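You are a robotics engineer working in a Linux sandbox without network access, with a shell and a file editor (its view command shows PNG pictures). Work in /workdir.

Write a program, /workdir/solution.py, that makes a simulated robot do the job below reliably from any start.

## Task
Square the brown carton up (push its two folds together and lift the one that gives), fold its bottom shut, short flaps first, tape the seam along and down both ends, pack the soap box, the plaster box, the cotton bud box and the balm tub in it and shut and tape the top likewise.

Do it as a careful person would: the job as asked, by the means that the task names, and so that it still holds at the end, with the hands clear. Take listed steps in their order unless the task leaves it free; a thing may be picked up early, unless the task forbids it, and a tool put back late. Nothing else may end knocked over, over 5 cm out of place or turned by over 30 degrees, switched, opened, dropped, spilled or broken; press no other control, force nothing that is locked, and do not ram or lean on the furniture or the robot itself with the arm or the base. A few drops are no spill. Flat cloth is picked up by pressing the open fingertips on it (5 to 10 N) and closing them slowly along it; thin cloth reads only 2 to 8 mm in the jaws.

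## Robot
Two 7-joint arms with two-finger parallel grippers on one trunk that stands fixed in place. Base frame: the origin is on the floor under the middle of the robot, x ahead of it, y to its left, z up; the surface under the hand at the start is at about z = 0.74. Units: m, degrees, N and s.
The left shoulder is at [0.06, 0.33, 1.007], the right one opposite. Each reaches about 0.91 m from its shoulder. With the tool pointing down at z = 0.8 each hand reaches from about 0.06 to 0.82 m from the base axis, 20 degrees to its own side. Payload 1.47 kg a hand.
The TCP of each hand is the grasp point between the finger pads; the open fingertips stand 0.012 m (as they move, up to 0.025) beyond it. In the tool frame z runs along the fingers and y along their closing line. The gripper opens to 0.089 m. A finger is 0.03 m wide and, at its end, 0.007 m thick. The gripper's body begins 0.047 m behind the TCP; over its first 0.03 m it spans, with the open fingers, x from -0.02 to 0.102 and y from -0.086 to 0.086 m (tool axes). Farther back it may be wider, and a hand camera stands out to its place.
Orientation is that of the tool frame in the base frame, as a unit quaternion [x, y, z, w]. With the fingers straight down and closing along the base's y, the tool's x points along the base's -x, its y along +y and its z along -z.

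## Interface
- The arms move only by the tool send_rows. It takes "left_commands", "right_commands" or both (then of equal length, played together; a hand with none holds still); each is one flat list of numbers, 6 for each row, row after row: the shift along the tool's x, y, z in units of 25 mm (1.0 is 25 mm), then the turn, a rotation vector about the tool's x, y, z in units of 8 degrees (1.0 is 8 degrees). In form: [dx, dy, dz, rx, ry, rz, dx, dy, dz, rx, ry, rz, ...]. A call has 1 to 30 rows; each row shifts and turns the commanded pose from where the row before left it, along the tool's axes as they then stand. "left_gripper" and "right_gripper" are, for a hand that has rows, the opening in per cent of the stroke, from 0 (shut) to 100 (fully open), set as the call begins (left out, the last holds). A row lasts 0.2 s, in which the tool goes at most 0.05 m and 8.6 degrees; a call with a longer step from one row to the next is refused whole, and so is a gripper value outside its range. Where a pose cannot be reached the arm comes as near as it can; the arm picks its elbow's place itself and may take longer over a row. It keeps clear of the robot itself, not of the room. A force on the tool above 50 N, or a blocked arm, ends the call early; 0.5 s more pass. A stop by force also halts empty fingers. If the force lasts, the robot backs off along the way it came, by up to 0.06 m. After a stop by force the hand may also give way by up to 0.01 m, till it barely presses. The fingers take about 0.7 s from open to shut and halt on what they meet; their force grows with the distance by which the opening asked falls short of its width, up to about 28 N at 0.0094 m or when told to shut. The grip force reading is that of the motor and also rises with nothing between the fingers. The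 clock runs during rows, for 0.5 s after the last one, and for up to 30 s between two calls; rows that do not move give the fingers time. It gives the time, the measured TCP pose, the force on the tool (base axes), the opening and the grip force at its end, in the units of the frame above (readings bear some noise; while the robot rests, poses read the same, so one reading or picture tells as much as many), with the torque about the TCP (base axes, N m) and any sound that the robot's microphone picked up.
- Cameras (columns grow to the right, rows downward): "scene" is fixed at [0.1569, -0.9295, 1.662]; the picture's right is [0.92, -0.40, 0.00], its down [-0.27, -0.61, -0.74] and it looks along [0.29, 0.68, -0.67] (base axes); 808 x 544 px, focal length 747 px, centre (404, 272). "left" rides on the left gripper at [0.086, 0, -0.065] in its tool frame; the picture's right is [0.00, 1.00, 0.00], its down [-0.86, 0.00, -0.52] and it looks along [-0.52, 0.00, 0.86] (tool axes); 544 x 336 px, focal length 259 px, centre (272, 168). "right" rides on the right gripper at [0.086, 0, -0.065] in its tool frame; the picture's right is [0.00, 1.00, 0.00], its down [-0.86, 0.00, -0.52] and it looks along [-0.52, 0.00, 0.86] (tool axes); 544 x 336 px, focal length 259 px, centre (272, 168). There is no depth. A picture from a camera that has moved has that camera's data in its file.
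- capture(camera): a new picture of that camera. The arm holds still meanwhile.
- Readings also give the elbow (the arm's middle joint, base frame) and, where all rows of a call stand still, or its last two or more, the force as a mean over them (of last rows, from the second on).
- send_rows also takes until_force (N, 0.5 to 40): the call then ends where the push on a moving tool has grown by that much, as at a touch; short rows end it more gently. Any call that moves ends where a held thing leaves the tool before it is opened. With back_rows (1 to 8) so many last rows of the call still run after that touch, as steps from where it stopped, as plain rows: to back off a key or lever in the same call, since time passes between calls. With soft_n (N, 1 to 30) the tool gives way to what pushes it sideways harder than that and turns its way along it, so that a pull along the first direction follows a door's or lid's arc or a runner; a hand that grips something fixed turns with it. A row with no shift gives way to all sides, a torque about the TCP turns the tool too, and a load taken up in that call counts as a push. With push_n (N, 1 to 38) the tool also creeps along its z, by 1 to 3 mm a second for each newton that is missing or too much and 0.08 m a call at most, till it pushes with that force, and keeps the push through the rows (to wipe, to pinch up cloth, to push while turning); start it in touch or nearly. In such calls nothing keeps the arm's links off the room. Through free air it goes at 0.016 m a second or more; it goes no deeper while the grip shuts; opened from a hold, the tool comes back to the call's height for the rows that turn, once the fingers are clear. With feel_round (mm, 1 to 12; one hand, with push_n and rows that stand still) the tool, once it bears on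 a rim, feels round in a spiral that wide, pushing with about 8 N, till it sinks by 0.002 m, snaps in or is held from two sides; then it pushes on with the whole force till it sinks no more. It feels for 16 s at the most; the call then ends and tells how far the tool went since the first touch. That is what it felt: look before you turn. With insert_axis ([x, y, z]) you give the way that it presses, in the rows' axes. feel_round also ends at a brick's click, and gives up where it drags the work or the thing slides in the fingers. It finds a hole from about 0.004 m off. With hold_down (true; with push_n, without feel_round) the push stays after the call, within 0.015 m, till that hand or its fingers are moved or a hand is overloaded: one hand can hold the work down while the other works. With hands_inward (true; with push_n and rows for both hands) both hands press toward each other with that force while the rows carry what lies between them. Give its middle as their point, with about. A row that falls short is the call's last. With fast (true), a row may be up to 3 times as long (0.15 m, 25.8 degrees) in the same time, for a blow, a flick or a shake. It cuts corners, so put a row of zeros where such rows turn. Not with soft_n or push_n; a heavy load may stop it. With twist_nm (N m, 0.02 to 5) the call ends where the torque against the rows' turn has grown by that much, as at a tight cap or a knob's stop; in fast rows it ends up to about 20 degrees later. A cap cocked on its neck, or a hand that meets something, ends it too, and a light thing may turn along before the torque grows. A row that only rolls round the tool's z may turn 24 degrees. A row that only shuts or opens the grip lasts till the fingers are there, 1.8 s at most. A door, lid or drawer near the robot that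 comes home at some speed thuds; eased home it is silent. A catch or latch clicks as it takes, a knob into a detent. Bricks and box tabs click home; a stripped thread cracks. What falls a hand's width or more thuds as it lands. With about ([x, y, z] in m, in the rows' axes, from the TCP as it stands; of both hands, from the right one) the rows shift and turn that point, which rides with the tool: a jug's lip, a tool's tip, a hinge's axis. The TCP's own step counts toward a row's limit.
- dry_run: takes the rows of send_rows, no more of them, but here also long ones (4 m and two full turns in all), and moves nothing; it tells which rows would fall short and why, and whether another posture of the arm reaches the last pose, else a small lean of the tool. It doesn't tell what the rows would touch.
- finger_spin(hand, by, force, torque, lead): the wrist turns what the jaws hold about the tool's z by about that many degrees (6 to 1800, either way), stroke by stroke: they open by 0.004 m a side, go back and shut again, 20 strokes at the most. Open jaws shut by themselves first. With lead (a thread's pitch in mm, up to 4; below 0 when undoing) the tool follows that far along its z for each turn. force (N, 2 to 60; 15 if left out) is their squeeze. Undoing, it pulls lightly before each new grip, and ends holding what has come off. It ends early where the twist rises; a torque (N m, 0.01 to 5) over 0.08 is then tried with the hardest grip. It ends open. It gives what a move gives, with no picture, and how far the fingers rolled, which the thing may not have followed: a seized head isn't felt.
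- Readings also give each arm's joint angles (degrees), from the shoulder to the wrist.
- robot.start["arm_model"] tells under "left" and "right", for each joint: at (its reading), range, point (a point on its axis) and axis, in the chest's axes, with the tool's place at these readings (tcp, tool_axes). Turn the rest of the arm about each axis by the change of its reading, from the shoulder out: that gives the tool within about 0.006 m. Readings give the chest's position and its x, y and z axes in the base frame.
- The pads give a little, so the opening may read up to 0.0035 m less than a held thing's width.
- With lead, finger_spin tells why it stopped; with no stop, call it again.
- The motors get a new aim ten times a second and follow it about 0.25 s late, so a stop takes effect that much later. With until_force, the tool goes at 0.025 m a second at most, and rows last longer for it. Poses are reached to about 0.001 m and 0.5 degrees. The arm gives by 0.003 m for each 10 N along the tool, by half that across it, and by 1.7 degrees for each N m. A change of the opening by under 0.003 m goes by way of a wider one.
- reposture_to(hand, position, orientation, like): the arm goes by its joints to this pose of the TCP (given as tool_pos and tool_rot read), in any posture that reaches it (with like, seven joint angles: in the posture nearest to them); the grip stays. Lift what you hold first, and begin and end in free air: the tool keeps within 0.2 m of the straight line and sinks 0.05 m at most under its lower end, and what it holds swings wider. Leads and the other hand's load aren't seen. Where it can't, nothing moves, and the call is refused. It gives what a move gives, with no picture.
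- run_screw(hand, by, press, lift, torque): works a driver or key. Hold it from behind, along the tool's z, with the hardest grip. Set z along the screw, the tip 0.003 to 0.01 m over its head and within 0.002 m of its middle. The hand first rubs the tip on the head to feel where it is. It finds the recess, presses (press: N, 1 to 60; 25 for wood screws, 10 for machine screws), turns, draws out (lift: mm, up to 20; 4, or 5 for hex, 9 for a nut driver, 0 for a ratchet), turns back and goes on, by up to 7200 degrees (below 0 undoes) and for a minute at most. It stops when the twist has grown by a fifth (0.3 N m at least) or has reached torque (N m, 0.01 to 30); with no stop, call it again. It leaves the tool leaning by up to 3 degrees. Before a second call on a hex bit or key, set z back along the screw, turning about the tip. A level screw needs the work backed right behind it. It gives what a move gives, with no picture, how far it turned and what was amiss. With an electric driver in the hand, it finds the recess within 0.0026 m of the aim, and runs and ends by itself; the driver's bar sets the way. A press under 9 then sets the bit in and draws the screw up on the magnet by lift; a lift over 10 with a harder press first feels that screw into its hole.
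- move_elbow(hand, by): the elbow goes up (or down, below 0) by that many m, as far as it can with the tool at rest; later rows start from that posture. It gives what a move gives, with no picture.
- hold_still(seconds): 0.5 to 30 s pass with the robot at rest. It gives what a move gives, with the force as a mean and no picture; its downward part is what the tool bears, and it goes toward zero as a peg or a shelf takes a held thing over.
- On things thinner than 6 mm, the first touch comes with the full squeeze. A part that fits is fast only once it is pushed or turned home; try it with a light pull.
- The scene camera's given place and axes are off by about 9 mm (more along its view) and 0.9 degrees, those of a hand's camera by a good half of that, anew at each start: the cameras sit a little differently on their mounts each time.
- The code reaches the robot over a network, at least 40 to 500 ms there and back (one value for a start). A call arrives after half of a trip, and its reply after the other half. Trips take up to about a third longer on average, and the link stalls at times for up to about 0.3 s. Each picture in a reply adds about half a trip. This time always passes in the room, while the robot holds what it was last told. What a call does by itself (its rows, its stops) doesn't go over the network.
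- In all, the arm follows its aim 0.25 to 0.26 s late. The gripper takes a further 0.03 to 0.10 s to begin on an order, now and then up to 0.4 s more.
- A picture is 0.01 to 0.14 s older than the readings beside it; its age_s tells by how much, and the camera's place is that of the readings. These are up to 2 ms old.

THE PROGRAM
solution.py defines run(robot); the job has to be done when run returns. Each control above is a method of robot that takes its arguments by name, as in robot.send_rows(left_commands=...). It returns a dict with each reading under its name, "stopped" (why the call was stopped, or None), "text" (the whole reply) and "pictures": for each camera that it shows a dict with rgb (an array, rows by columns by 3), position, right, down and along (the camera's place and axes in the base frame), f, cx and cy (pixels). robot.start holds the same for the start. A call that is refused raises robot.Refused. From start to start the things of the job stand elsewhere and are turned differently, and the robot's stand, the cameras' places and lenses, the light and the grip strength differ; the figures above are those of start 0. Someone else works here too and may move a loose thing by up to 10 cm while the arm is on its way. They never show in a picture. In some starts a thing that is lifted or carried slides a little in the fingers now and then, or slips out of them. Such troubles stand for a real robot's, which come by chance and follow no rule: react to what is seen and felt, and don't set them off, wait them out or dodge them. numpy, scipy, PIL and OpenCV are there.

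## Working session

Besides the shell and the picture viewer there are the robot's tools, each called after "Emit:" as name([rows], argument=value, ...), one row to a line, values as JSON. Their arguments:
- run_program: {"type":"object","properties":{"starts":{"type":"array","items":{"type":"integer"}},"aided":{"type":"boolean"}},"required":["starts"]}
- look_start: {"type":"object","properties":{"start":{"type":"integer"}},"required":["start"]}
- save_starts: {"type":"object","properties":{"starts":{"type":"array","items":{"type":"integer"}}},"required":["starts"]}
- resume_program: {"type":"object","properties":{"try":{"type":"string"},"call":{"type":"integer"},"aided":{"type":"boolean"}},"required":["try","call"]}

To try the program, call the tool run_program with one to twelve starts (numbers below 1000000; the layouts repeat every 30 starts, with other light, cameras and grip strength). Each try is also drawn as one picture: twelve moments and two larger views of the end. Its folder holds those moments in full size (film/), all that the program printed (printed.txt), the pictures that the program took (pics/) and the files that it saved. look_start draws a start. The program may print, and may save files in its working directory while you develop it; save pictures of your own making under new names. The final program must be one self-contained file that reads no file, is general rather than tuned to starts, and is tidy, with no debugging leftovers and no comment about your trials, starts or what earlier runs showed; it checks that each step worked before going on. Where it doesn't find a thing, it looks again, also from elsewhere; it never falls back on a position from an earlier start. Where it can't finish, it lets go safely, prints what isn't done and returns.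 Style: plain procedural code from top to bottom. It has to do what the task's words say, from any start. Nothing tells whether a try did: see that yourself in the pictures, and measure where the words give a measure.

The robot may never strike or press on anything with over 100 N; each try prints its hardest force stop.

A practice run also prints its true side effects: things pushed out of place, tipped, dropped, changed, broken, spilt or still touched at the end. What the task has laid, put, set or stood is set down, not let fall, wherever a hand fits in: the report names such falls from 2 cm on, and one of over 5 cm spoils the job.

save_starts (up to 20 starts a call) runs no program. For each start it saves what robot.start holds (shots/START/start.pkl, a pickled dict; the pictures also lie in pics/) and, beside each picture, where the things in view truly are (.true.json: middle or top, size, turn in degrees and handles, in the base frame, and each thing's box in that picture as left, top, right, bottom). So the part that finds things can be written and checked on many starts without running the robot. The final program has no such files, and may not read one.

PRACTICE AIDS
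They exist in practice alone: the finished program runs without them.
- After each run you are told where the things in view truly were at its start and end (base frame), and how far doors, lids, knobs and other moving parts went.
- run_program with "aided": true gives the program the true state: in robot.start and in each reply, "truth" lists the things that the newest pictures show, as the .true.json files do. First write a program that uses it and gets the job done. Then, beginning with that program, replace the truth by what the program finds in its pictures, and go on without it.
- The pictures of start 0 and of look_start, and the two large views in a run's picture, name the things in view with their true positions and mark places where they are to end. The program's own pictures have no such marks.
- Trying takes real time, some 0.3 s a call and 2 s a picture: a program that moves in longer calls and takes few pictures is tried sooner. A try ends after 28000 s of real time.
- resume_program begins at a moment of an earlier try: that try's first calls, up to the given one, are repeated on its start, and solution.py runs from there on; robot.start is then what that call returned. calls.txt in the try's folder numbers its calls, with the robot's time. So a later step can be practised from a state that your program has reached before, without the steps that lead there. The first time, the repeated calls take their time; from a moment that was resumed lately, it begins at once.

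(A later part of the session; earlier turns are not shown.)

```bash
cd /workdir; cat src/c_steps.py
```

```text
# ---------------------------------------------------------------- the carton

def approach_carton(poses_at, wrist=None, widths=None, others=()):
    """Bring the hands to poses over the carton and look, till the carton stays where it was seen."""
    for _ in range(4):
        box = S["box"]
        if wrist:
            rise()
            for hand, pose in poses_at(box).items():
                swing(hand, shifted(pose, Z * max(0, 1.0 - pose[0][2])), wrist)
        go(poses_at(box), rows=4, widths=widths)
        wrist, seen = None, see_carton(poses_at(box), others)
        if norm(seen["mid"] - box["mid"]) < 0.025 and seen["u"] @ box["u"] > cos(8):
            return seen
    raise Trouble("the carton does not stay in its place")


def look_down(hand, x, y, height=0.45, lean=0):
    """A view of a place on the table from high above, with the fingers open."""
    rise([hand])
    swing(hand, camera_pose(np.array([x, y, TABLE]), turn(Y, lean) @ -Z, height, -X), CAMERA_FAR)
    grip(hand, STROKE)
    return photo(hand)


def survey():
    """Find the flat carton, learn from it how the cameras sit, and pick the place to work at."""
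    for x in (0.47, 0.56, 0.42):
        S["mount"] = {hand: np.zeros(6) for hand in HANDS}
        views = [look_down("right", x, -0.17), look_down("left", x, 0.26)]
        flat = {"u": Y, "v": X, "angle": 2.0, "stance": "lying", "bottom": np.zeros(4), "top": np.zeros(4)}
        box = carton_in(views[:1], [{**flat, "mid": spot} for spot in blobs(views[0], coloured(views[0], "card"), TABLE + 0.007)], 42, 0.03)
        if box:
            go({hand: camera_pose(box["mid"] + 0.17 * side * Y, -Z, 0.38, turn(Z, -70 * side) @ -X) for hand, side in SIDES.items()})
            box = calibrate(views + [photo(hand) for hand in HANDS], box)
        if box:
            x, y = front_wall(box)[:2]
            S.update(box=box, work=np.array([max(0.405, x - 0.087), max(-0.135, y - 0.155), TABLE]), leaflet=np.array([x + 0.185, y - 0.05, TABLE]))
            S["home"] = (np.array([x + 0.08, y - 0.40, TABLE + GUN_HALF]), np.eye(3))
            return
    raise Trouble("the flat carton is not to be seen")


def front_wall(box):
    """The middle of the wall that a lying carton rests on, at the table's height."""
    point = box["mid"] + box["u"] * 0.075 * cos(box["angle"])
    return np.array([point[0], point[1], TABLE])


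def pressed_together(u, least):
    return min(side * reading(hand, "contact_force") @ u for hand, side in SIDES.items()) > least


def square_up():
    """Push the two folds together, lift the right one, and bend the walls past square so that they spring back to it."""
    gap = 0.030

    def left_edge(box, s, lean):
        axes = tool_axes(-sin(lean) * box["u"] - cos(lean) * Z, box["v"])
        return place(front_wall(box) + s * box["u"] + Z * (0.0003 + 0.014 * sin(lean)), axes, [0, 0.007, TIP])

    def right_edge(box, s, height, lean):
        axes = tool_axes(sin(lean) * box["u"] - cos(lean) * Z, box["v"])
        return place(front_wall(box) + s * box["u"] + Z * height, axes, [0, gap / 2, tip_length(gap)])

    def outside(box, margin, lift=0.0):
        start = box["angle"] if box["angle"] > 10 else 2
        return {"left": shifted(left_edge(box, 0.11 + margin, 10), Z * lift),
                "right": right_edge(box, -0.11 - 0.15 * cos(start) - margin, 0.008 + 0.15 * (sin(start) - sin(2)) + lift, 20)}

    box = approach_carton(lambda b: outside(b, 0.014, 0.07), CAMERA_FAR, {"left": 0, "right": gap})
    u, start = box["u"], box["angle"] if box["angle"] > 10 else 2
    touch(outside(box, 0.014, 0.004))
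    go(outside(box, 0.014), rows=2)
    squeeze = np.interp(start, [0, 10, 30, 80], [0.017, 0.017, 0.006, 0.002])
    go(outside(box, -squeeze), rows=10)
    if start < 10 and not pressed_together(u, 5):
        raise Trouble("the fingertips did not get the folds")
    (left, left_axes), (right, right_axes) = measured("left"), measured("right")
    left_fold = (left + left_axes @ [0, 0.007, TIP] - front_wall(box)) @ u
    hinge = (right + right_axes @ [0, gap / 2, tip_length(gap)] - front_wall(box)) @ u + 0.15 * cos(start)

    def opening(angle):
        slide = 0.04 * (angle - start) / (90 - start)
        push = np.interp(angle, [0, 10, 30, 80], [0.018, 0.018, 0.006, 0.002])
        sag = np.interp(angle, [0, 20, 60, 80], [0, 0, 0.005, 0.007])
        return {"left": left_edge(box, left_fold - slide - push, np.interp(angle, [20, 70], [10, 25])),
                "right": right_edge(box, hinge - slide + (push - 0.15) * cos(angle), 0.008 + 0.15 * (sin(angle) - sin(2)) - sag, 20)}

    def top_edge(angle, sag=None, lean=0):
        sag = np.interp(angle, [85, 110, 125], [0.005, 0.003, 0.001]) if sag is None else sag
        return {"right": right_edge(box, hinge - 0.04 - 0.15 * cos(angle), 0.0065 + 0.15 * sin(angle) - sag, lean)}

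    angles = np.r_[span(2, 15, 1.3), span(15, 80, 2.6)]
    sweep(opening, angles[angles > min(start, 79)])
    go({"left": shifted(S["left"], u * 0.002), **top_edge(86, 0.010, 10)}, rows=6)
    go({"left": shifted(S["left"], u * 0.003), **top_edge(92, 0.007, 2)}, rows=6)
    shift("left", u * 0.012 + Z * 0.004, rows=3)
    shift("left", u * 0.02 + Z * 0.06)
    shift("left", u * 0.10 + Z * 0.12)
    sweep(top_edge, span(92, 135, 3))
    wait(22)
    sweep(top_edge, span(135, 105, 3))
    go(top_edge(100, -0.02), rows=4)
    shift("right", -u * 0.10 + Z * 0.10)
    S["box"] = {**box, "mid": front_wall(box) - u * 0.04 + Z * MIDDLE["lying"], "angle": 90.0}
    box = approach_carton(over_ends, CAMERA_UP, others=[{"angle": angle} for angle in (2.0, 35.0, 65.0)])
    if abs(box["angle"] - 90) > 8:
        raise Trouble("the carton is not square")


def at_ends(point, u, tilt, reach):
    """Both hands with their fingertips on the end walls, reach from the point, swung by tilt about u."""
    down = turn(u, tilt) @ -Z
    return {hand: place(point + side * reach * u, tool_axes(-side * cos(38) * u + sin(38) * down, -down), [0.015, 0, tip_length(0.056)])
            for hand, side in SIDES.items()}


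def over_ends(box):
    return at_ends(np.array([box["mid"][0], box["mid"][1], 0.97]), box["u"], 0, 0.20)


def work_spot(stance):
    """Where the carton is to stand: within reach of both hands, and clear of the tape gun."""
    x, y = S["work"][:2]
    x, y = {"bottom up": (x, y), "lying": (x - 0.02, y + 0.04), "upright": (x, -0.085)}[stance]
    return np.array([x, max(y, S["home"][0][1] + 0.235), TABLE])


def in_place(box):
    return box["stance"] == S["stance"] and norm((box["mid"] - work_spot(S["stance"]))[:2]) < 0.03 and box["u"] @ Y > cos(13)


def approach_work(*arguments, **options):
    box = approach_carton(*arguments, **options)
    if not in_place(box):
        raise Trouble("the carton has left the place of work")
    return box


def carry_carton(tilt, end_tilt, stance):
    """Press the carton between the hands, turn it about its length and set it down at the place of work."""
    spot, above = work_spot(stance), 0.03 if stance == "upright" else 0.0
    box = approach_carton(over_ends, CAMERA_UP, dict.fromkeys(HANDS, 0.052))
    S["stance"] = stance
    if box["stance"] == stance:
        if in_place(box):
            return
        tilt = end_tilt = 0
    u, hold = box["u"], box["mid"] + Z * above
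    rest = spot + Z * MIDDLE[stance] + turn(Y, end_tilt - tilt) @ Z * above

    def carried(k, lift):
        point = hold + (rest - hold) * k
        swung = abs(end_tilt - tilt) * k
        point[2] = TABLE + (hold[2] - TABLE) * cos(swung) + (rest[2] - TABLE) * sin(swung) + lift
        return at_ends(point, unit(u + (Y - u) * k), tilt + (end_tilt - tilt) * k, 0.107)

    touch(at_ends(hold + Z * 0.04, u, tilt, 0.15))
    touch(at_ends(hold, u, tilt, 0.128))
    go(carried(0, 0), step=0.004)
    if not pressed_together(u, 3):
        raise Trouble("the hands do not hold the carton")
    # The fingers open a little on the way, so that one of them may lift off the wall without ending the move.
    stations = [(0, 0.008), (0, 0.016)] + [(k, 0.016) for k in span(0, 1, 0.05)] + [(1, lift) for lift in span(0.016, 0, 0.003)]
    sweep(lambda station: carried(*station), stations, dict.fromkeys(HANDS, 0.056))
    go(at_ends(rest, Y, end_tilt, 0.12), step=0.004, widths=dict.fromkeys(HANDS, 0.06))
    go(at_ends(rest + Z * 0.03, Y, end_tilt, 0.15), step=0.015)
    S["box"] = {**box, "mid": spot + Z * MIDDLE[stance], "u": Y, "v": X, "stance": stance}
    if approach_carton(over_ends, others=[{"stance": box["stance"]}])["stance"] != stance:
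        raise Trouble("the carton did not come to stand " + stance)


def folded(box, *angles):
    """The carton's upper flaps, folded in by these angles: left, right, front, back."""
    return {upper_end(box): np.array(angles, float)}


def fold_short_flaps():
    """Fold both short flaps in together, far enough and for long enough that they stay down."""
    def pressing(box, angle, off=0.0, lift=0.0):
        poses = {}
        for hand, side in SIDES.items():
            inward = -side * box["u"]
            along, out = sin(angle) * inward + cos(angle) * Z, sin(angle) * Z - cos(angle) * inward
            point = box["mid"] - 0.1115 * inward + Z * (0.047 + lift) + 0.055 * along + (0.0015 + off) * out
            edge = -0.015 * np.clip((105 - angle) / 15, -1, 1)
            poses[hand] = place(point, tool_axes(sin(15) * inward - cos(15) * Z, -inward), [edge, 0, TIP])
        return poses

    def hovering(box):
        return pressing(box, 0, 0.03, 0.07)

    box = approach_work(hovering, CAMERA_OUT, {"left": 0, "right": 0})
    deepest = 138 if box["stance"] == "upright" else 142
    touch(pressing(box, 0, 0.025))
    go(pressing(box, 0), step=0.008)
    sweep(lambda angle: pressing(box, angle), np.r_[span(0, 130, 6), span(130, deepest, 3)])
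    wait(30)
    sweep(lambda angle: pressing(box, angle), span(deepest, 60, 6))
    go(pressing(box, 45, lift=0.07), step=0.02)
    S["box"] = {**box, **folded(box, 86, 86, 0, 0)}
    box = approach_carton(hovering, others=[folded(box, *angles, 0, 0) for angles in ((10, 86), (86, 10), (10, 10))])
    if min(box[upper_end(box)][:2]) < 60:
        raise Trouble("a short flap does not stay down")


def from_near(box):
    """The left hand's axes for holding the seam, leaning back out of the tape gun's way."""
    back = sin(28) * box["u"] - cos(28) * box["v"]
    return tool_axes(-sin(55) * back - cos(55) * Z, -back)


def on_seam(box, s, lift):
    """The left hand with one open fingertip on each long flap."""
    return place(box["mid"] + s * box["u"] + Z * (HALF_H + lift), from_near(box), [-0.015, 0, tip_length(0.06)])


def fold_long_flaps():
    """Fold both long flaps shut and leave the left hand holding them."""
    def pressing(box, angle, off=0.0, lift=0.0):
        u, poses = box["u"], {}
        for hand, side in SIDES.items():
            inward = side * box["v"]
            along, out = sin(angle) * inward + cos(angle) * Z, sin(angle) * Z - cos(angle) * inward
            hinge = box["mid"] - 0.0765 * inward - u * (0.05 if side > 0 else 0.091) + Z * (0.051 + lift)
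            point = hinge + ((0.062 if side > 0 else 0.059) + 0.003 * cos(angle)) * along + (off + np.interp(angle, [0, 32], [0.008, 0.0015])) * out
            # One corner of each fingertip keeps its place on the flap: sliding would drag the carton about.
            axes = from_near(box) if side > 0 else tool_axes(sin(28) * u - cos(28) * Z + sin(8) * box["v"], -u)
            poses[hand] = place(point, axes, [-0.015 * side, 0.007 * np.sign(axes[:, 1] @ inward), TIP])
        return poses

    def hovering(box):
        return pressing(box, 0, 0.02, 0.07)

    rise()
    swing("right", shifted(hovering(S["box"])["right"], Z * 0.03 - Y * 0.05), CAMERA_OUT)
    swing("left", shifted(hovering(S["box"])["left"], Z * 0.04 + Y * 0.12), FROM_NEAR)
    box = approach_work(hovering, widths={"left": 0, "right": 0})
    u, v = box["u"], box["v"]
    touch(pressing(box, 0, 0.02))
    go(pressing(box, 0), step=0.008)
    sweep(lambda angle: pressing(box, angle), span(0, 94, 5))
    for width in (0.02, 0.04, 0.06):
        point = box["mid"] - 0.059 * u - 0.019 * v + Z * 0.056
        go({"left": place(point, from_near(box), [-0.015, width / 2 + 0.0035, tip_length(width)])}, rows=2, widths={"left": width})
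    go({"left": on_seam(box, -0.031, -0.010)}, rows=3)
    S["way out"]["left"] = [on_seam(box, -0.031, 0.06)]
    shift("right", Z * 0.02, step=0.005)
    shift("right", Z * 0.09 - u * 0.09)
    S["box"] = {**box, **folded(box, 90, 90, 90, 90)}
    see_carton(["right"])
    check_hold()


def check_hold():
    """The left hand has to press on the flaps with both fingertips, one on each side of the seam."""
    (position, axes), force = measured("left"), reading("left", "contact_force")
    tips = axes @ [-0.015, 0, tip_length(0.06)]
    moment, aside = reading("left", "moment") - np.cross(tips, force), (position + tips - S["box"]["mid"]) @ S["box"]["v"]
    if force[2] < 6 or abs(np.cross(Z, moment) @ axes[:, 1]) > 0.025 * force[2] or abs(aside) > 0.012:
        raise Trouble("the long flaps are not held shut")


# ---------------------------------------------------------------- the tape gun

def about_nose(gun, angle, lean, lift=0.0, at=GUN_GRIP):
    """The right hand at the handle of a gun that lay on either face and is tipped up about its nose."""
    face = np.sign(gun[1][2, 2])
    axes, mirror = gun[1] * [1, face, face], [1, face, 1]
    point = gun[0] + axes @ (GUN_NOSE * mirror + turn(Y, angle) @ ((at - GUN_NOSE) * mirror)) + Z * lift
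    return {"right": place(point, axes @ turn(Y, -lean) @ np.diag([face, -face, -1]), [0, 0, 0.0245])}


def level(gun):
    """The pose of a gun that lies on a face, without the tilt that a fit leaves."""
    return np.array([gun[0][0], gun[0][1], TABLE + GUN_HALF]), tool_axes(Z * gun[1][2, 2], gun[1][:, 0])


def lift_gun(gun):
    """Pinch the handle lightly, tip the gun up till it hangs from the fingers, then grip it hard."""
    for _ in range(3):
        go(about_nose(gun, 0, 0, 0.2), widths={"right": 0.056})
        touch(about_nose(gun, 0, 0, 0.07))
        guess, gun = gun, gun_in([photo("right")], [gun])
        if gun is None:
            raise Trouble("the tape gun is no longer where it was")
        gun = level(gun)
        if norm(gun[0] - guess[0]) < 0.015:
            break
    if not S["astray"]:
        S["home"] = gun
    touch(about_nose(gun, 0, 0, 0.04))
    touch(about_nose(gun, 0, 0), 6)
    go(about_nose(gun, 0, 0), rows=5, widths={"right": 0.0187})
    if not 0.0195 < reading("right", "width") < 0.026:
        grip("right", 0.056)
        raise Trouble("the fingers did not get the gun's handle")
    S["astray"], S["holding"]["right"], S["held"] = "tape gun", (0.012, None), held([0, 0, 0.028, 90 + 7 * gun[1][2, 2], 0, 0])
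    sweep(lambda angle: about_nose(gun, angle, 0.52 * angle), span(0, 65, 2.5))
    grip("right", 0)
    go(about_nose(gun, 65, 0.52 * 65, 0.04), step=0.01)
    wait(0.5)
    S["closed"] = reading("right", "width")
    check_seat()


def pinched():
    """The point of the gun that lies between the fingertips."""
    return S["held"][1].T @ ([0, 0, 0.0245] - S["held"][0])


def check_seat():
    seen, slid = see_held_gun(), GUN_GRIP[0] - pinched()[0]
    if not seen or slid > 0.018:
        S["way out"]["right"] = [shifted(pose, Z * max(slid, 0)) for pose in S["way out"]["right"]]
        raise Trouble("the tape gun does not hang in the fingers as it should")


def take_gun():
    for ahead, aside in ((0, 0), (0.08, 0.08), (-0.08, -0.08)):
        view = look_down("right", min(S["home"][0][0] + ahead, 0.7), S["home"][0][1] + aside, 0.42)
        gun = gun_in([view], gun_guesses(view, [np.eye(3)]))
        if gun:
            return lift_gun(level(gun))
    raise Trouble("the tape gun is not to be seen")


def return_gun():
    """Stand the gun on its nose where it lay, and lay it down with a light grip."""
    def laying(angle, lift=0.0):
        lean = np.degrees(np.arctan2(S["held"][1][2, 0], S["held"][1][0, 0])) - 60
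        # The nose slides ahead by about a centimetre as the gun goes down.
        gun = shifted(S["home"], -0.011 * S["home"][1][:, 0])
        return about_nose(gun, angle, lean * angle / 60, lift, pinched())

    go(laying(60, 0.06), step=0.02, spin=5)
    see_held_gun()
    go(laying(60, 0.025), step=0.02, spin=3)
    go(laying(60, -0.006), step=0.005, until_force=3)
    sweep(laying, span(60, 3, 2.5), {"right": 0.0187})
    go(laying(0, -0.004), step=0.003, until_force=4)
    release("right", 0.056)
    shift("right", Z * 0.07, step=0.02)
    gun = gun_in([photo("right")], [S["home"]])
    rise(["right"])
    if gun is None or not at_home(gun):
        raise Trouble("the tape gun is not back in its place")
    S["astray"] = None


def at_home(gun):
    return norm(gun[0] - S["home"][0]) < 0.025 and norm(rotvec(gun[1] @ S["home"][1].T)) < np.radians(12)


def gun_at(box, s, height, lean, aside=0.0):
    """The right hand's pose for the roller's middle at s along the seam and a height over the shut flaps."""
    ahead = -box["u"]
    axes = tool_axes(box["v"], -cos(lean) * ahead - sin(lean) * Z)
    point = box["mid"] + s * ahead + Z * (HALF_H + height) + aside * box["v"]
    return {"right": place(point, axes @ S["held"][1].T, S["held"][0] + S["held"][1] @ ROLLER)}


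def roller_state(box, lean):
    """Where the roller is, and the force on it: as a vector, and as an angle from the first wall's normal."""
    position, axes = measured("right")
    origin, gun = axes @ S["held"][0], axes @ S["held"][1]
    arm, weight = origin + gun @ ROLLER, -Z * GUN_WEIGHT
    moment = reading("right", "moment") - np.cross(origin + gun @ GUN_MASS_AT, weight)
    force = unit(arm) * ((reading("right", "contact_force") - weight) @ unit(arm)) + np.cross(moment, arm) / (arm @ arm)
    force -= box["v"] * (force @ box["v"])
    if norm(force) > 18:
        raise Trouble("the roller is caught")
    at = position + arm - box["mid"]
    return {"s": -at @ box["u"], "height": at[2] - HALF_H, "aside": at @ box["v"], "force": force, "lean": lean,
            "angle": (np.degrees(np.arctan2(force[2], force @ box["u"])) + 90) % 360 - 90}


def roll(box, state, by, angle, push, lean=None):
    """Move the roller on, pressing it with push on a face whose normal has that angle."""
    lean = state["lean"] if lean is None else lean
    ahead = -box["u"]

    def give(force, lean):
        along = cos(lean) * ahead + sin(lean) * Z
        return 0.0026 * force - 0.0021 * along * (along @ force)

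    if reading("right", "width") > S["closed"] + 0.0012:
        # The load pries the fingers open: more of it would only turn the gun in them.
        push = min(push, max(norm(state["force"]), 4.5))
    roller = S["held"][0] + S["held"][1] @ ROLLER
    point = S["right"][0] + S["right"][1] @ roller + by - 0.5 * state["aside"] * box["v"]
    point += give(state["force"], state["lean"]) - give(push * (sin(angle) * Z - cos(angle) * ahead), lean)
    pose = place(point, turn(np.cross(Z, ahead), state["lean"] - lean) @ S["right"][1], roller)
    rows = int(max(norm(pose[0] - S["right"][0]) / 0.006, abs(lean - state["lean"]) / 2.5)) + 1
    play({"right": between(S["right"], pose, rows) + [pose] * 3})
    return roller_state(box, lean)


def bring_gun(box):
    """Carry the gun to the carton's left end: low and behind the carton, or over it where there is no room."""
    aside, low = min(0.16, S["leaflet"][0] - 0.045 - box["mid"][0]), TABLE + 0.05 - box["mid"][2] - HALF_H
    if aside > 0.135:
        way = [(0.17, low, 50, aside), (-0.10, low, 45, aside), (-0.175, low, 62, aside - 0.02), (-0.175, -0.06, 76, 0.06)]
    else:
        way = [(0.22, 0.03, 45, 0.09), (0.03, 0.03, 42, 0.08), (-0.16, 0.03, 50, 0.08), (-0.16, -0.02, 72, 0.03)]
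    for station in way + [(-0.15, -0.06, 86, 0)]:
        advance("right", gun_at(box, *station)["right"], step=0.03, spin=5)
    check_seat()
    advance("right", gun_at(box, -0.15, -0.06, 86)["right"], rows=3)


def tape_seam():
    """Roll tape up the left wall, along the seam and down the right wall, and cut it."""
    box, stay = S["box"], np.zeros(3)
    u, v = box["u"], box["v"]
    check_hold()
    state = roll(box, roller_state(box, 86), -u * 0.025, 0, 1)
    for push in (2.5, 3, 3.5, 4, 4.5, 5, 5.5):
        state = roll(box, state, stay, 0, push)
    while state["height"] < -0.014 or state["angle"] < 20 and state["height"] < 0.015:
        if state["height"] < -0.04:
            S["heard"].clear()
        state = roll(box, state, Z * np.clip(-0.004 - state["height"], 0.005, 0.0125), 0, 5.5)
    S["way out"]["right"].append(gun_at(box, -0.145, 0.01, 86)["right"])
    for _ in range(16):
        if state["angle"] < 76:
            a = np.clip(state["angle"], 0, 90)
            b = min(a + 30, 90)
            state = roll(box, state, ROLLER_R * ((cos(b) - cos(a)) * u + (sin(b) - sin(a)) * Z), b, 5.5)
    for _ in range(2):
        state = roll(box, state, -u * 0.012, 90, 7)
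    if state["s"] < -0.1 or state["force"] @ u > 4:
        raise Trouble("the roller did not get over the edge")
    shift("left", Z * 0.03, step=0.004)
    shift("left", -v * 0.12, step=0.02)
    S["way out"]["left"] = [S["left"]]
    state = roller_state(box, 86)
    while state["s"] < 0.085:
        S["way out"]["right"] = [gun_at(box, 0.20, 0.04, 45)["right"], shifted(S["right"], Z * 0.05)]
        state = roll(box, state, -u * 0.02, 90, 6.5, np.interp(state["s"] + 0.02, [-0.085, 0.085], [86, 25]))
        if state["height"] < -0.005:
            raise Trouble("the roller is off the seam")
    go({"left": shifted(on_seam(box, 0.06, 0.02), -v * 0.12)}, step=0.02)
    go({"left": on_seam(box, 0.06, 0.02)}, step=0.02)
    go({"left": on_seam(box, 0.06, -0.010)}, step=0.005)
    S["way out"] = {"left": [on_seam(box, 0.06, 0.03)], "right": [gun_at(box, 0.20, 0.0, 45)["right"], gun_at(box, 0.15, 0.03, 25)["right"]]}
    state = roller_state(box, state["lean"])
    while state["force"][2] > 2.5 and state["s"] < 0.14:
        state = roll(box, state, -u * 0.004, 90, 5.5, 25)
    state = roll(box, state, -u * 0.003 - Z * 0.012, 180, 0, 8)
    S["way out"]["right"] = [gun_at(box, 0.20, -0.03, 55)["right"], gun_at(box, 0.16, -0.03, 20)["right"]]
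    for _ in range(5):
        if -state["force"] @ u < 4.7:
            state = roll(box, state, -Z * max(0.014 + state["height"], 0), 180, 5.5)
    for depth in (0.016, 0.026, 0.037):
        state = roll(box, state, -Z * max(depth + state["height"], 0), 180, 5.5)
    # A second strip closes any gap in the first, wherever it parts itself.
    S["rolled"] = "snap" not in S["heard"] or upper_end(box) in S["strips"]
    S["strips"].append(upper_end(box))
    state = roll(box, state, -Z * (0.052 + state["height"]), 180, 5.5)
    S["heard"].clear()
    for lean in (25, 40, 45, 50, 55):
        if "snap" not in S["heard"]:
            state = roll(box, state, stay, 180, 4.5, lean)
    roll(box, state, stay, 180, 0)
    shift("right", -u * 0.03, step=0.005)
    go(gun_at(box, 0.20, -0.03, 55), step=0.015, spin=4)
    shift("left", Z * 0.03, step=0.005)
    S["way out"] = {hand: [] for hand in HANDS}
    upright = tool_axes(-Z, S["left"][1][:, 0])
    go({"left": (S["left"][0] + Z * 0.05, upright)}, step=0.02, spin=6)
    go({"left": (box["mid"] * [1, 1, 0] + u * 0.14 + Z * 1.02, upright)}, step=0.03)


def shut_and_tape():
    if not S["rolled"]:
        fold_long_flaps()
        take_gun()
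        bring_gun(S["box"])
        tape_seam()
        return_gun()
    box = approach_carton(over_ends, CAMERA_UP)
    rolled, S["rolled"] = S["rolled"], False
    if not rolled or not all(taped(view, box) for view in S["views"]):
        raise Trouble("the tape does not run in one piece from end wall to end wall")


# ---------------------------------------------------------------- the goods

def find_good(name):
    """Look for one of the goods to the left of the carton, from one place after another."""
    x, y = S["work"][0] + 0.08, S["box"]["mid"][1] + 0.37
    for ahead, aside, lean in ((0, 0, 18), (0.1, 0, 0), (-0.1, 0, 18), (0, -0.15, 10)):
        good = good_in([look_down("left", x + ahead, y + aside, 0.42, lean)], name)
        if good:
            return good
    S["astray"] = name
    raise Trouble("the %s is not to be seen" % name)


def over_good(name, good, lift):
    """The left hand across the width of one of the goods, with the camera on the side away from the arm."""
    along = X if name == "balm tub" else good[1][:, 1]
    along = along * np.sign(along @ (good[0] - shoulder("left")))
    point = np.array([good[0][0], good[0][1], TRAY_TOP + 0.009 + lift])
    return {"left": place(point, tool_axes(-Z, along), [0, 0, tip_length(GOODS[name][0])])}


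def handy(name, good):
    """Whether one of the goods lies flat to the left of the carton, with room for the hand."""
    flat = good[1][2, 2] > cos(12) and good[0][2] < TABLE + 0.036
    return flat and good[0][1] > S["box"]["mid"][1] + HALF_L and room(over_good(name, good, 0)["left"], GOODS[name][0] + 0.022) > 0.004


def in_carton(good):
    at = good[0] - S["box"]["mid"]
    return abs(at @ S["box"]["u"]) < HALF_L and abs(at @ S["box"]["v"]) < HALF_W and at[2] < 0.02


def take_good(name):
    """Grip one of the goods and lift it."""
    width = GOODS[name][0]
    good = find_good(name)
    for _ in range(7):
        if not handy(name, good):
            S["astray"] = name
            raise Trouble("the %s does not lie ready to be gripped" % name)
        go(over_good(name, good, 0.12), widths={"left": width + 0.022})
        go(over_good(name, good, 0.07), step=0.03)
        guess, good = good, good_in([photo("left")], name)
        if good is None or norm((good[0] - guess[0])[:2]) > 0.015:
            good = good or find_good(name)
        elif go(over_good(name, good, 0.04), until_force=6) and go(over_good(name, good, 0), until_force=6):
            break
        else:
            # A finger stands on a neighbour: slide it into the gap, and widen the gap to both sides.
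            shift("left", -Z * 0.003, rows=3)
            closing = S["left"][1][:, 1]
            side = closing * np.sign(np.cross(Z, reading("left", "moment")) @ closing)
            shift("left", -0.024 * side, step=0.003)
            shift("left", 0.024 * side, step=0.003)
            shift("left", Z * 0.03, step=0.01)
    else:
        raise Trouble("the fingers find no room beside the " + name)
    grip("left", width - 0.008)
    if abs(reading("left", "width") - width) > 0.0045:
        grip("left", width + 0.022)
        raise Trouble("the fingers did not get the " + name)
    S["astray"], S["holding"]["left"] = name, (width - 0.006, S["left"])
    go(over_good(name, good, 0.08), step=0.02)


def pack(name, end, side):
    """Set one of the goods into a quarter of the carton. The far ones are then pushed to the wall, to leave room for the fingers."""
    width = GOODS[name][0]

    def inside(box, aside, lift, lean=0.0, pitch=6.0):
        u, v = end * box["u"], box["v"]
        point = box["mid"] + 0.046 * u + aside * v + Z * (lift + 0.007 - HALF_H)
        return place(point, tool_axes(sin(pitch) * u + sin(lean) * v - cos(lean) * Z, -u), [0, 0, tip_length(width)])

    if name in S["packed"]:
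        return
    take_good(name)
    go({"left": (S["left"][0] * [1, 1, 0] + [-0.04, 0, 0.98], S["left"][1])}, step=0.03)
    halfway = turn(Z, (heading(S["left"][1]) - 90 * end) / 2) @ X
    go({"left": (np.array([S["work"][0], S["box"]["mid"][1] + 0.2, 1.0]), tool_axes(-Z, halfway))}, step=0.03, spin=6)
    box = approach_work(lambda b: {"left": inside(b, 0, 0.215, 0, 0), "right": over_ends(b)["right"]})
    good = good_in(S["views"][:1], name, S["left"][0][2] - tip_length(width) - 0.009, [np.eye(3)])
    if good and norm((good[0] - S["left"][0])[:2]) > 0.012:
        raise Trouble("the %s sits off the middle of the fingers" % name)
    # The hand is nearly as wide as the carton: it leans, so that its knuckles pass the flaps' edges one after the other.
    lean = 16 * side
    for aside, lift in ((0.028, 0.19), (0.029, 0.104), (0.016, 0.096), (0.016, 0.075)):
        advance("left", inside(box, aside * side, lift, lean), touch, force=7, spin=3)
    go({"left": inside(box, 0.025 * side, 0.064, lean)}, step=0.006)
    on_floor = go({"left": inside(box, 0.025 * side, 0.028, lean)}, until_force=7)
    if on_floor:
        go({"left": inside(box, 0.025 * side, 0.010, lean)}, step=0.004, until_force=3)
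    release("left", width + 0.007)
    S["packed"].add(name)
    go({"left": inside(box, 0.025 * side, 0.064, lean)}, step=0.008)
    go({"left": inside(box, 0.014 * side, 0.085, lean)}, step=0.008)
    go({"left": inside(box, 0, 0.085)}, rows=6, widths={"left": 0})
    S["way out"]["left"] = [inside(box, 0, lift) for lift in (0.215, 0.085)]
    if side > 0 and on_floor:
        go({"left": inside(box, -0.02, 0.06, -8)}, step=0.008, spin=3)
        if go({"left": inside(box, -0.02, 0.012, -8)}, until_force=7):
            go({"left": inside(box, 0.075 - width - 0.013, 0.012, 4)}, step=0.004)
        go({"left": inside(box, 0, 0.06)}, step=0.015)
    go({"left": inside(box, 0, 0.215)}, step=0.025)
    S["way out"]["left"] = []
    good = good_in([photo("left")], name, TABLE + 0.007)
    if good is None or not in_carton(good):
        raise Trouble("the %s is not seen in the carton" % name)
    S["astray"] = None
```

```bash
cd /workdir; cat src/d_mend.py
```

```text
# ---------------------------------------------------------------- putting things right

def let_go():
    """Draw the hands back, put down what they hold, and lift them clear."""
    S.update({hand: measured(hand) for hand in HANDS})
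    for hand in ("right", "left"):
        if not S["way out"][hand] and S[hand][0][2] < 1.0:
            shift(hand, 0.035 * (Z if hand in S["holding"] else -S[hand][1][:, 2]), step=0.01)
        while S["way out"][hand]:
            go({hand: S["way out"][hand].pop()}, step=0.012, spin=3)
    rise(["left"])
    for hand, (least, taken_at) in list(S["holding"].items()):
        if taken_at:
            go({hand: shifted(taken_at, Z * 0.22)}, step=0.03, spin=6)
            go({hand: shifted(taken_at, Z * 0.08)}, step=0.03)
            go({hand: taken_at}, until_force=4)
            release(hand, least + 0.025)
        else:
            return_gun()
    rise(height=1.06)


def find_carton():
    """Look for the carton from above, in any stance and with its flaps at any fold that a broken-off step may leave."""
    box = S["box"]
    others = [{"angle": angle} for angle in (2.0, 35.0, 65.0, 90.0) if box["stance"] == "lying"]
    others += [{"stance": stance} for stance in STANCES if box["angle"] > 70]
    others += [folded(box, short, short, long, long) for short, long in ((0, 0), (85, 0), (85, 50), (90, 90))]
    for ahead, reach in ((0, 0.09), (0.1, 0.18), (-0.08, 0.18)):
        views = [look_down(hand, box["mid"][0] + ahead, box["mid"][1] + 0.2 * SIDES[hand]) for hand in HANDS]
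        found = carton_in(views, [nudge_box({**box, **other}, np.zeros(8)) for other in [{}] + others], 45, reach)
        if found:
            S["box"] = found
            return
    raise Trouble("the carton is not to be seen")


def find_stray(hand, name, near):
    """Look for a thing that may lie anyhow: from two sides, first where it was lost and then all round the carton."""
    tilts = [turn(Y, pitch) @ turn(X, roll) for pitch, roll in product((0, 25, 50, -20), range(0, 360, 45))]
    (x, y, z), other = S["box"]["mid"], HANDS[hand == "left"]
    swing(other, (np.array([0.35, 0.42 * SIDES[other], 1.06]), tool_axes(-Z, X)), CAMERA_FAR)
    for spot in (near, (x + 0.1, y + 0.15), (x + 0.1, y - 0.15), (x, y + 0.3 * SIDES[hand]), (x - 0.08, y)):
        views = S["views"] = []
        for aside in (1, -1):
            target = np.array([np.clip(spot[0], 0.35, 0.68), spot[1], TABLE + 0.03])
            out = (target - shoulder(hand)) * [1, 1, 0]
            eye = target - unit(out) * max(0, norm(out) - 0.58) + [0.05 * aside, 0.07 * aside, 0.43]
            swing(hand, camera_pose(target, target - eye, norm(target - eye), -X), CAMERA_FAR)
            views.append(photo(hand))
        if name in GOODS:
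            thing = good_in(views, name) or good_in(views[::-1], name)
        else:
            thing = gun_in(views, [guess for view, floor in product(views, (TABLE, z + HALF_H)) for guess in gun_guesses(view, tilts, floor)])
        if thing:
            return thing
    raise Trouble("the %s is not to be seen" % name)


def room(pose, width):
    """How far a hand that is this wide open stays from the table, the leaflet and the carton."""
    half = [(x, width / 2 + 0.003, z, 0.005) for x in (-0.011, 0.011) for z in (0.018, 0.0)]
    half += [(0, width / 2 + 0.015, -0.035, 0.014), (0, 0.04 + 0.38 * width, -0.055, 0.012), (0, 0.028, -0.07, 0.026), (0, 0.022, -0.105, 0.033)]
    balls = np.vstack([half, np.array(half) * [1, -1, 1, 1], [(0, 0, -0.15, 0.043), (-0.042, 0, -0.106, 0.022), (0.095, 0, -0.086, 0.025)]])
    at = pose[0] + balls[:, :3] @ pose[1].T
    leaflet = at - S["leaflet"]
    gaps = [at[:, 2] - TABLE, np.maximum(leaflet @ [-cos(36), 0, sin(36)], np.abs(leaflet[:, 1]) - 0.27)]
    for part in carton_shape(S["box"]):
        edges = part[[4, 2, 1]] - part[0]
        gaps.append(np.linalg.norm(at - part[0] - np.clip((at - part[0]) @ edges.T / (edges ** 2).sum(1), 0, 1) @ edges, axis=1))
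    return (np.min(gaps, 0) - balls[:, 3]).min()


def seize(hand, point, closings, width, depth, leans=lambda z: True):
    """Grip a stray thing along one of the closing lines, with the fingertips a depth past the point and the hand as upright as there is room for."""
    options, opening = [], width + 0.02
    for closing, sign, pitch, roll in product(closings, (1, -1), range(-45, 46, 15), range(-30, 31, 10)):
        axes = closing_along(sign * closing, -Z) @ turn(Y, pitch) @ turn(X, roll)
        pose = place(point, axes, [0, 0, tip_length(width) - depth])
        if axes[0, 0] > -0.1 and axes[2, 2] < -0.6 and leans(axes[:, 2]) and 0.3 < norm(pose[0] - WRIST * axes[:, 2] - shoulder(hand)) < 0.68:
            spare = min(room(shifted(pose, -back * axes[:, 2]), opening) for back in (0, 0.03, 0.06, 0.1))
            options.append((2 * abs(roll) + abs(pitch) + 50 * axes[2, 2] - 8000 * min(spare, 0.008), spare, pose))
    _, spare, pose = min(options, key=lambda option: option[0], default=(0, -1, None))
    if spare < -0.003:
        return False
    ready = shifted(pose, -0.1 * pose[1][:, 2])
    swing(hand, shifted(ready, Z * max(0, 1.04 - ready[0][2])), CAMERA_FAR)
    grip(hand, opening)
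    advance(hand, ready, touch)
    advance(hand, pose, touch, force=6)
    grip(hand, 0)
    if abs(reading(hand, "width") - width) > 0.012:
        grip(hand, opening)
        raise Trouble("the fingers did not get the stray thing")
    S["holding"][hand], S["way out"][hand] = (width - 0.012, pose), []
    go({hand: ready}, step=0.008)
    return True


def set_down(hand, spot, end_heading, height, toward=0 * Y):
    """Carry what the hand has seized to a spot, over the carton if need be, and lower it till the fingertips are at about the height.

    A thing that stood on edge is leant toward one side, so that it comes to lie flat."""
    (start, axes), width, mid = S[hand], reading(hand, "width"), S["box"]["mid"]
    crossing = (start - mid)[1] * np.sign((spot - mid)[1]) < HALF_L + 0.08
    high = np.vstack(carton_shape(S["box"]))[:, 2].max() + 0.17 if crossing else 0.96
    axes = closing_along(axes[:, 1] * [1, 1, 0], axes[:, 2])
    yaw = np.clip(end_heading, -110, 110) - heading(axes)
    leant = Rotation.from_rotvec(np.radians(42) * np.cross(Z, toward)).as_matrix()
    end = place(np.array([spot[0], spot[1], TABLE + height]), leant @ turn(Z, yaw) @ axes, [0, 0, TIP])
    for k in (0, 0.5, 1):
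        point = (start + (end[0] - start) * k) * [1, 1, 0] + Z * high
        outward = tool_axes(cos(22) * -Z + sin(22) * unit((point - shoulder(hand)) * [1, 1, 0]), turn(Z, yaw * k) @ axes[:, 0])
        go({hand: (point, outward)}, step=0.02, spin=5)
    go({hand: shifted(end, Z * 0.13)}, step=0.02, spin=5)
    go({hand: end}, until_force=3)
    go({hand: end}, until_force=5, widths={hand: width - 0.003})
    release(hand, width + 0.025)
    shift(hand, -0.08 * end[1][:, 2], step=0.01)
    rise(height=1.06)


def fetch_gun(near):
    """Bring a tape gun that fell back to its place, the right way up. It is turned over at a free spot beside that place."""
    home, neck = S["home"], np.array([-0.05, GUN_GRIP[1], 0])
    free = np.array([S["leaflet"][0] - 0.155, home[0][1] - 0.03, TABLE + GUN_HALF])
    for _ in range(6):
        gun = find_stray("right", "tape gun", near)
        if at_home(gun):
            return
        (nose, across, face), near = gun[1].T, free
        if face[2] < -0.97 and norm(gun[0] - free) < 0.05 and nose[0] < -cos(30):
            lift_gun(level(gun))
            return_gun()
            continue
        if abs(face[2]) > 0.75:
            if not seize("right", gun[0] + gun[1] @ neck, [across], 0.021, 0.01, lambda fingers: fingers @ nose > -0.2):
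                break
            goal = home if face[2] > 0 else (free, turn(Y, 180))
            yaw = (heading(goal[1]) - heading(gun[1]) + 180) % 360 - 180
            set_down("right", goal[0] + goal[1] @ neck, heading(S["right"][1]) + yaw, 0.018)
        else:
            if not seize("right", gun[0] + gun[1] @ GUN_HUB, [face], 2 * GUN_HALF, -0.02, lambda fingers: fingers @ nose < 0.5):
                break
            toward = Y * np.sign(face @ S["right"][1][:, 1])
            set_down("right", free, 0, 0.05, toward)
    raise Trouble("the tape gun cannot be brought back")


def fetch_good(name, near):
    """Lay one of the goods that fell flat on a free spot. One that fell into the carton and cannot be gripped there stays in it."""
    width, _, height = GOODS[name]
    for _ in range(5):
        good = find_stray("left", name, near)
        if name in S["packed"] and in_carton(good):
            return
        S["packed"].discard(name)
        if handy(name, good):
            return
        flat, tall = abs(good[1][2, 2]) > cos(45), np.abs(good[1][2]) @ GOODS[name]
        if name == "balm tub" and flat:
            closings = [good[1] @ turn(Z, yaw) @ X for yaw in range(0, 180, 30)]
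        else:
            closings = [good[1][:, 0 if flat else 2]]
        others = [other[0] for other in (good_in(S["views"][:1], other) for other in GOODS if other != name) if other]
        spots = [S["box"]["mid"] + [x, y, 0] for x, y in product((0, 0.06, 0.12, 0.18), (0.25, 0.31, 0.37, 0.43, 0.49))]
        near = max(spots, key=lambda spot: min([0.14] + [norm((other - spot)[:2]) for other in others]))
        if not seize("left", good[0], closings, width if flat else height, 0.02 - tall / 2):
            if not in_carton(good):
                break
            S["packed"].add(name)
            return
        set_down("left", near, 0, 0.005, Y * (not flat))
    raise Trouble("the %s cannot be brought back" % name)


# ---------------------------------------------------------------- the job

def attempt(step, *arguments):
    """Do a step. Where it goes wrong, put things in order and do it again. Returns whether it was done."""
    for tries in range(7):
        try:
            if tries:
                let_go()
            if tries and "box" in S:
                find_carton()
                if S["astray"] == "tape gun":
                    fetch_gun(S["lost at"])
                elif S["astray"]:
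                    fetch_good(S["astray"], S["lost at"])
                S["astray"] = None
                if step is not carry_carton and S["stance"] != "lying" and not in_place(S["box"]):
                    if S["box"]["stance"] != S["stance"]:
                        raise Trouble("the carton has fallen over")
                    carry_carton(0, 0, S["stance"])
            step(*arguments)
            return True
        except (Trouble, S["robot"].Refused) as trouble:
            print("Trouble:", trouble)
            S["lost at"] = S["right" if S["astray"] == "tape gun" else "left"][0]
    return False


def run(robot):
    S.clear()
    S.update({"robot": robot, "now": robot.start, "heard": [], "white": {}, "holding": {}, "way out": {hand: [] for hand in HANDS},
              "astray": None, "stance": "lying", "rolled": False, "strips": [], "packed": set()})
    S.update({hand: measured(hand) for hand in HANDS})
    steps = [("find the carton", survey), ("square the carton", square_up),
             ("stand it bottom up", carry_carton, -10, 80, "bottom up"),
             ("fold the bottom's short flaps", fold_short_flaps), ("shut and tape the bottom", shut_and_tape),
             ("lay it on its side", carry_carton, 80, -10, "lying"), ("stand it upright", carry_carton, 80, -10, "upright"),
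             *[("pack the " + name, pack, name, end, side) for name, end, side in zip(GOODS, (-1, -1, 1, 1), (1, -1, 1, -1))],
             ("fold the top's short flaps", fold_short_flaps), ("shut and tape the top", shut_and_tape)]
    while steps and attempt(*steps[0][1:]):
        steps.pop(0)
    if steps:
        print("Not done:", ", ".join(step[0] for step in steps))
        with suppress(Trouble, robot.Refused):
            let_go()
```

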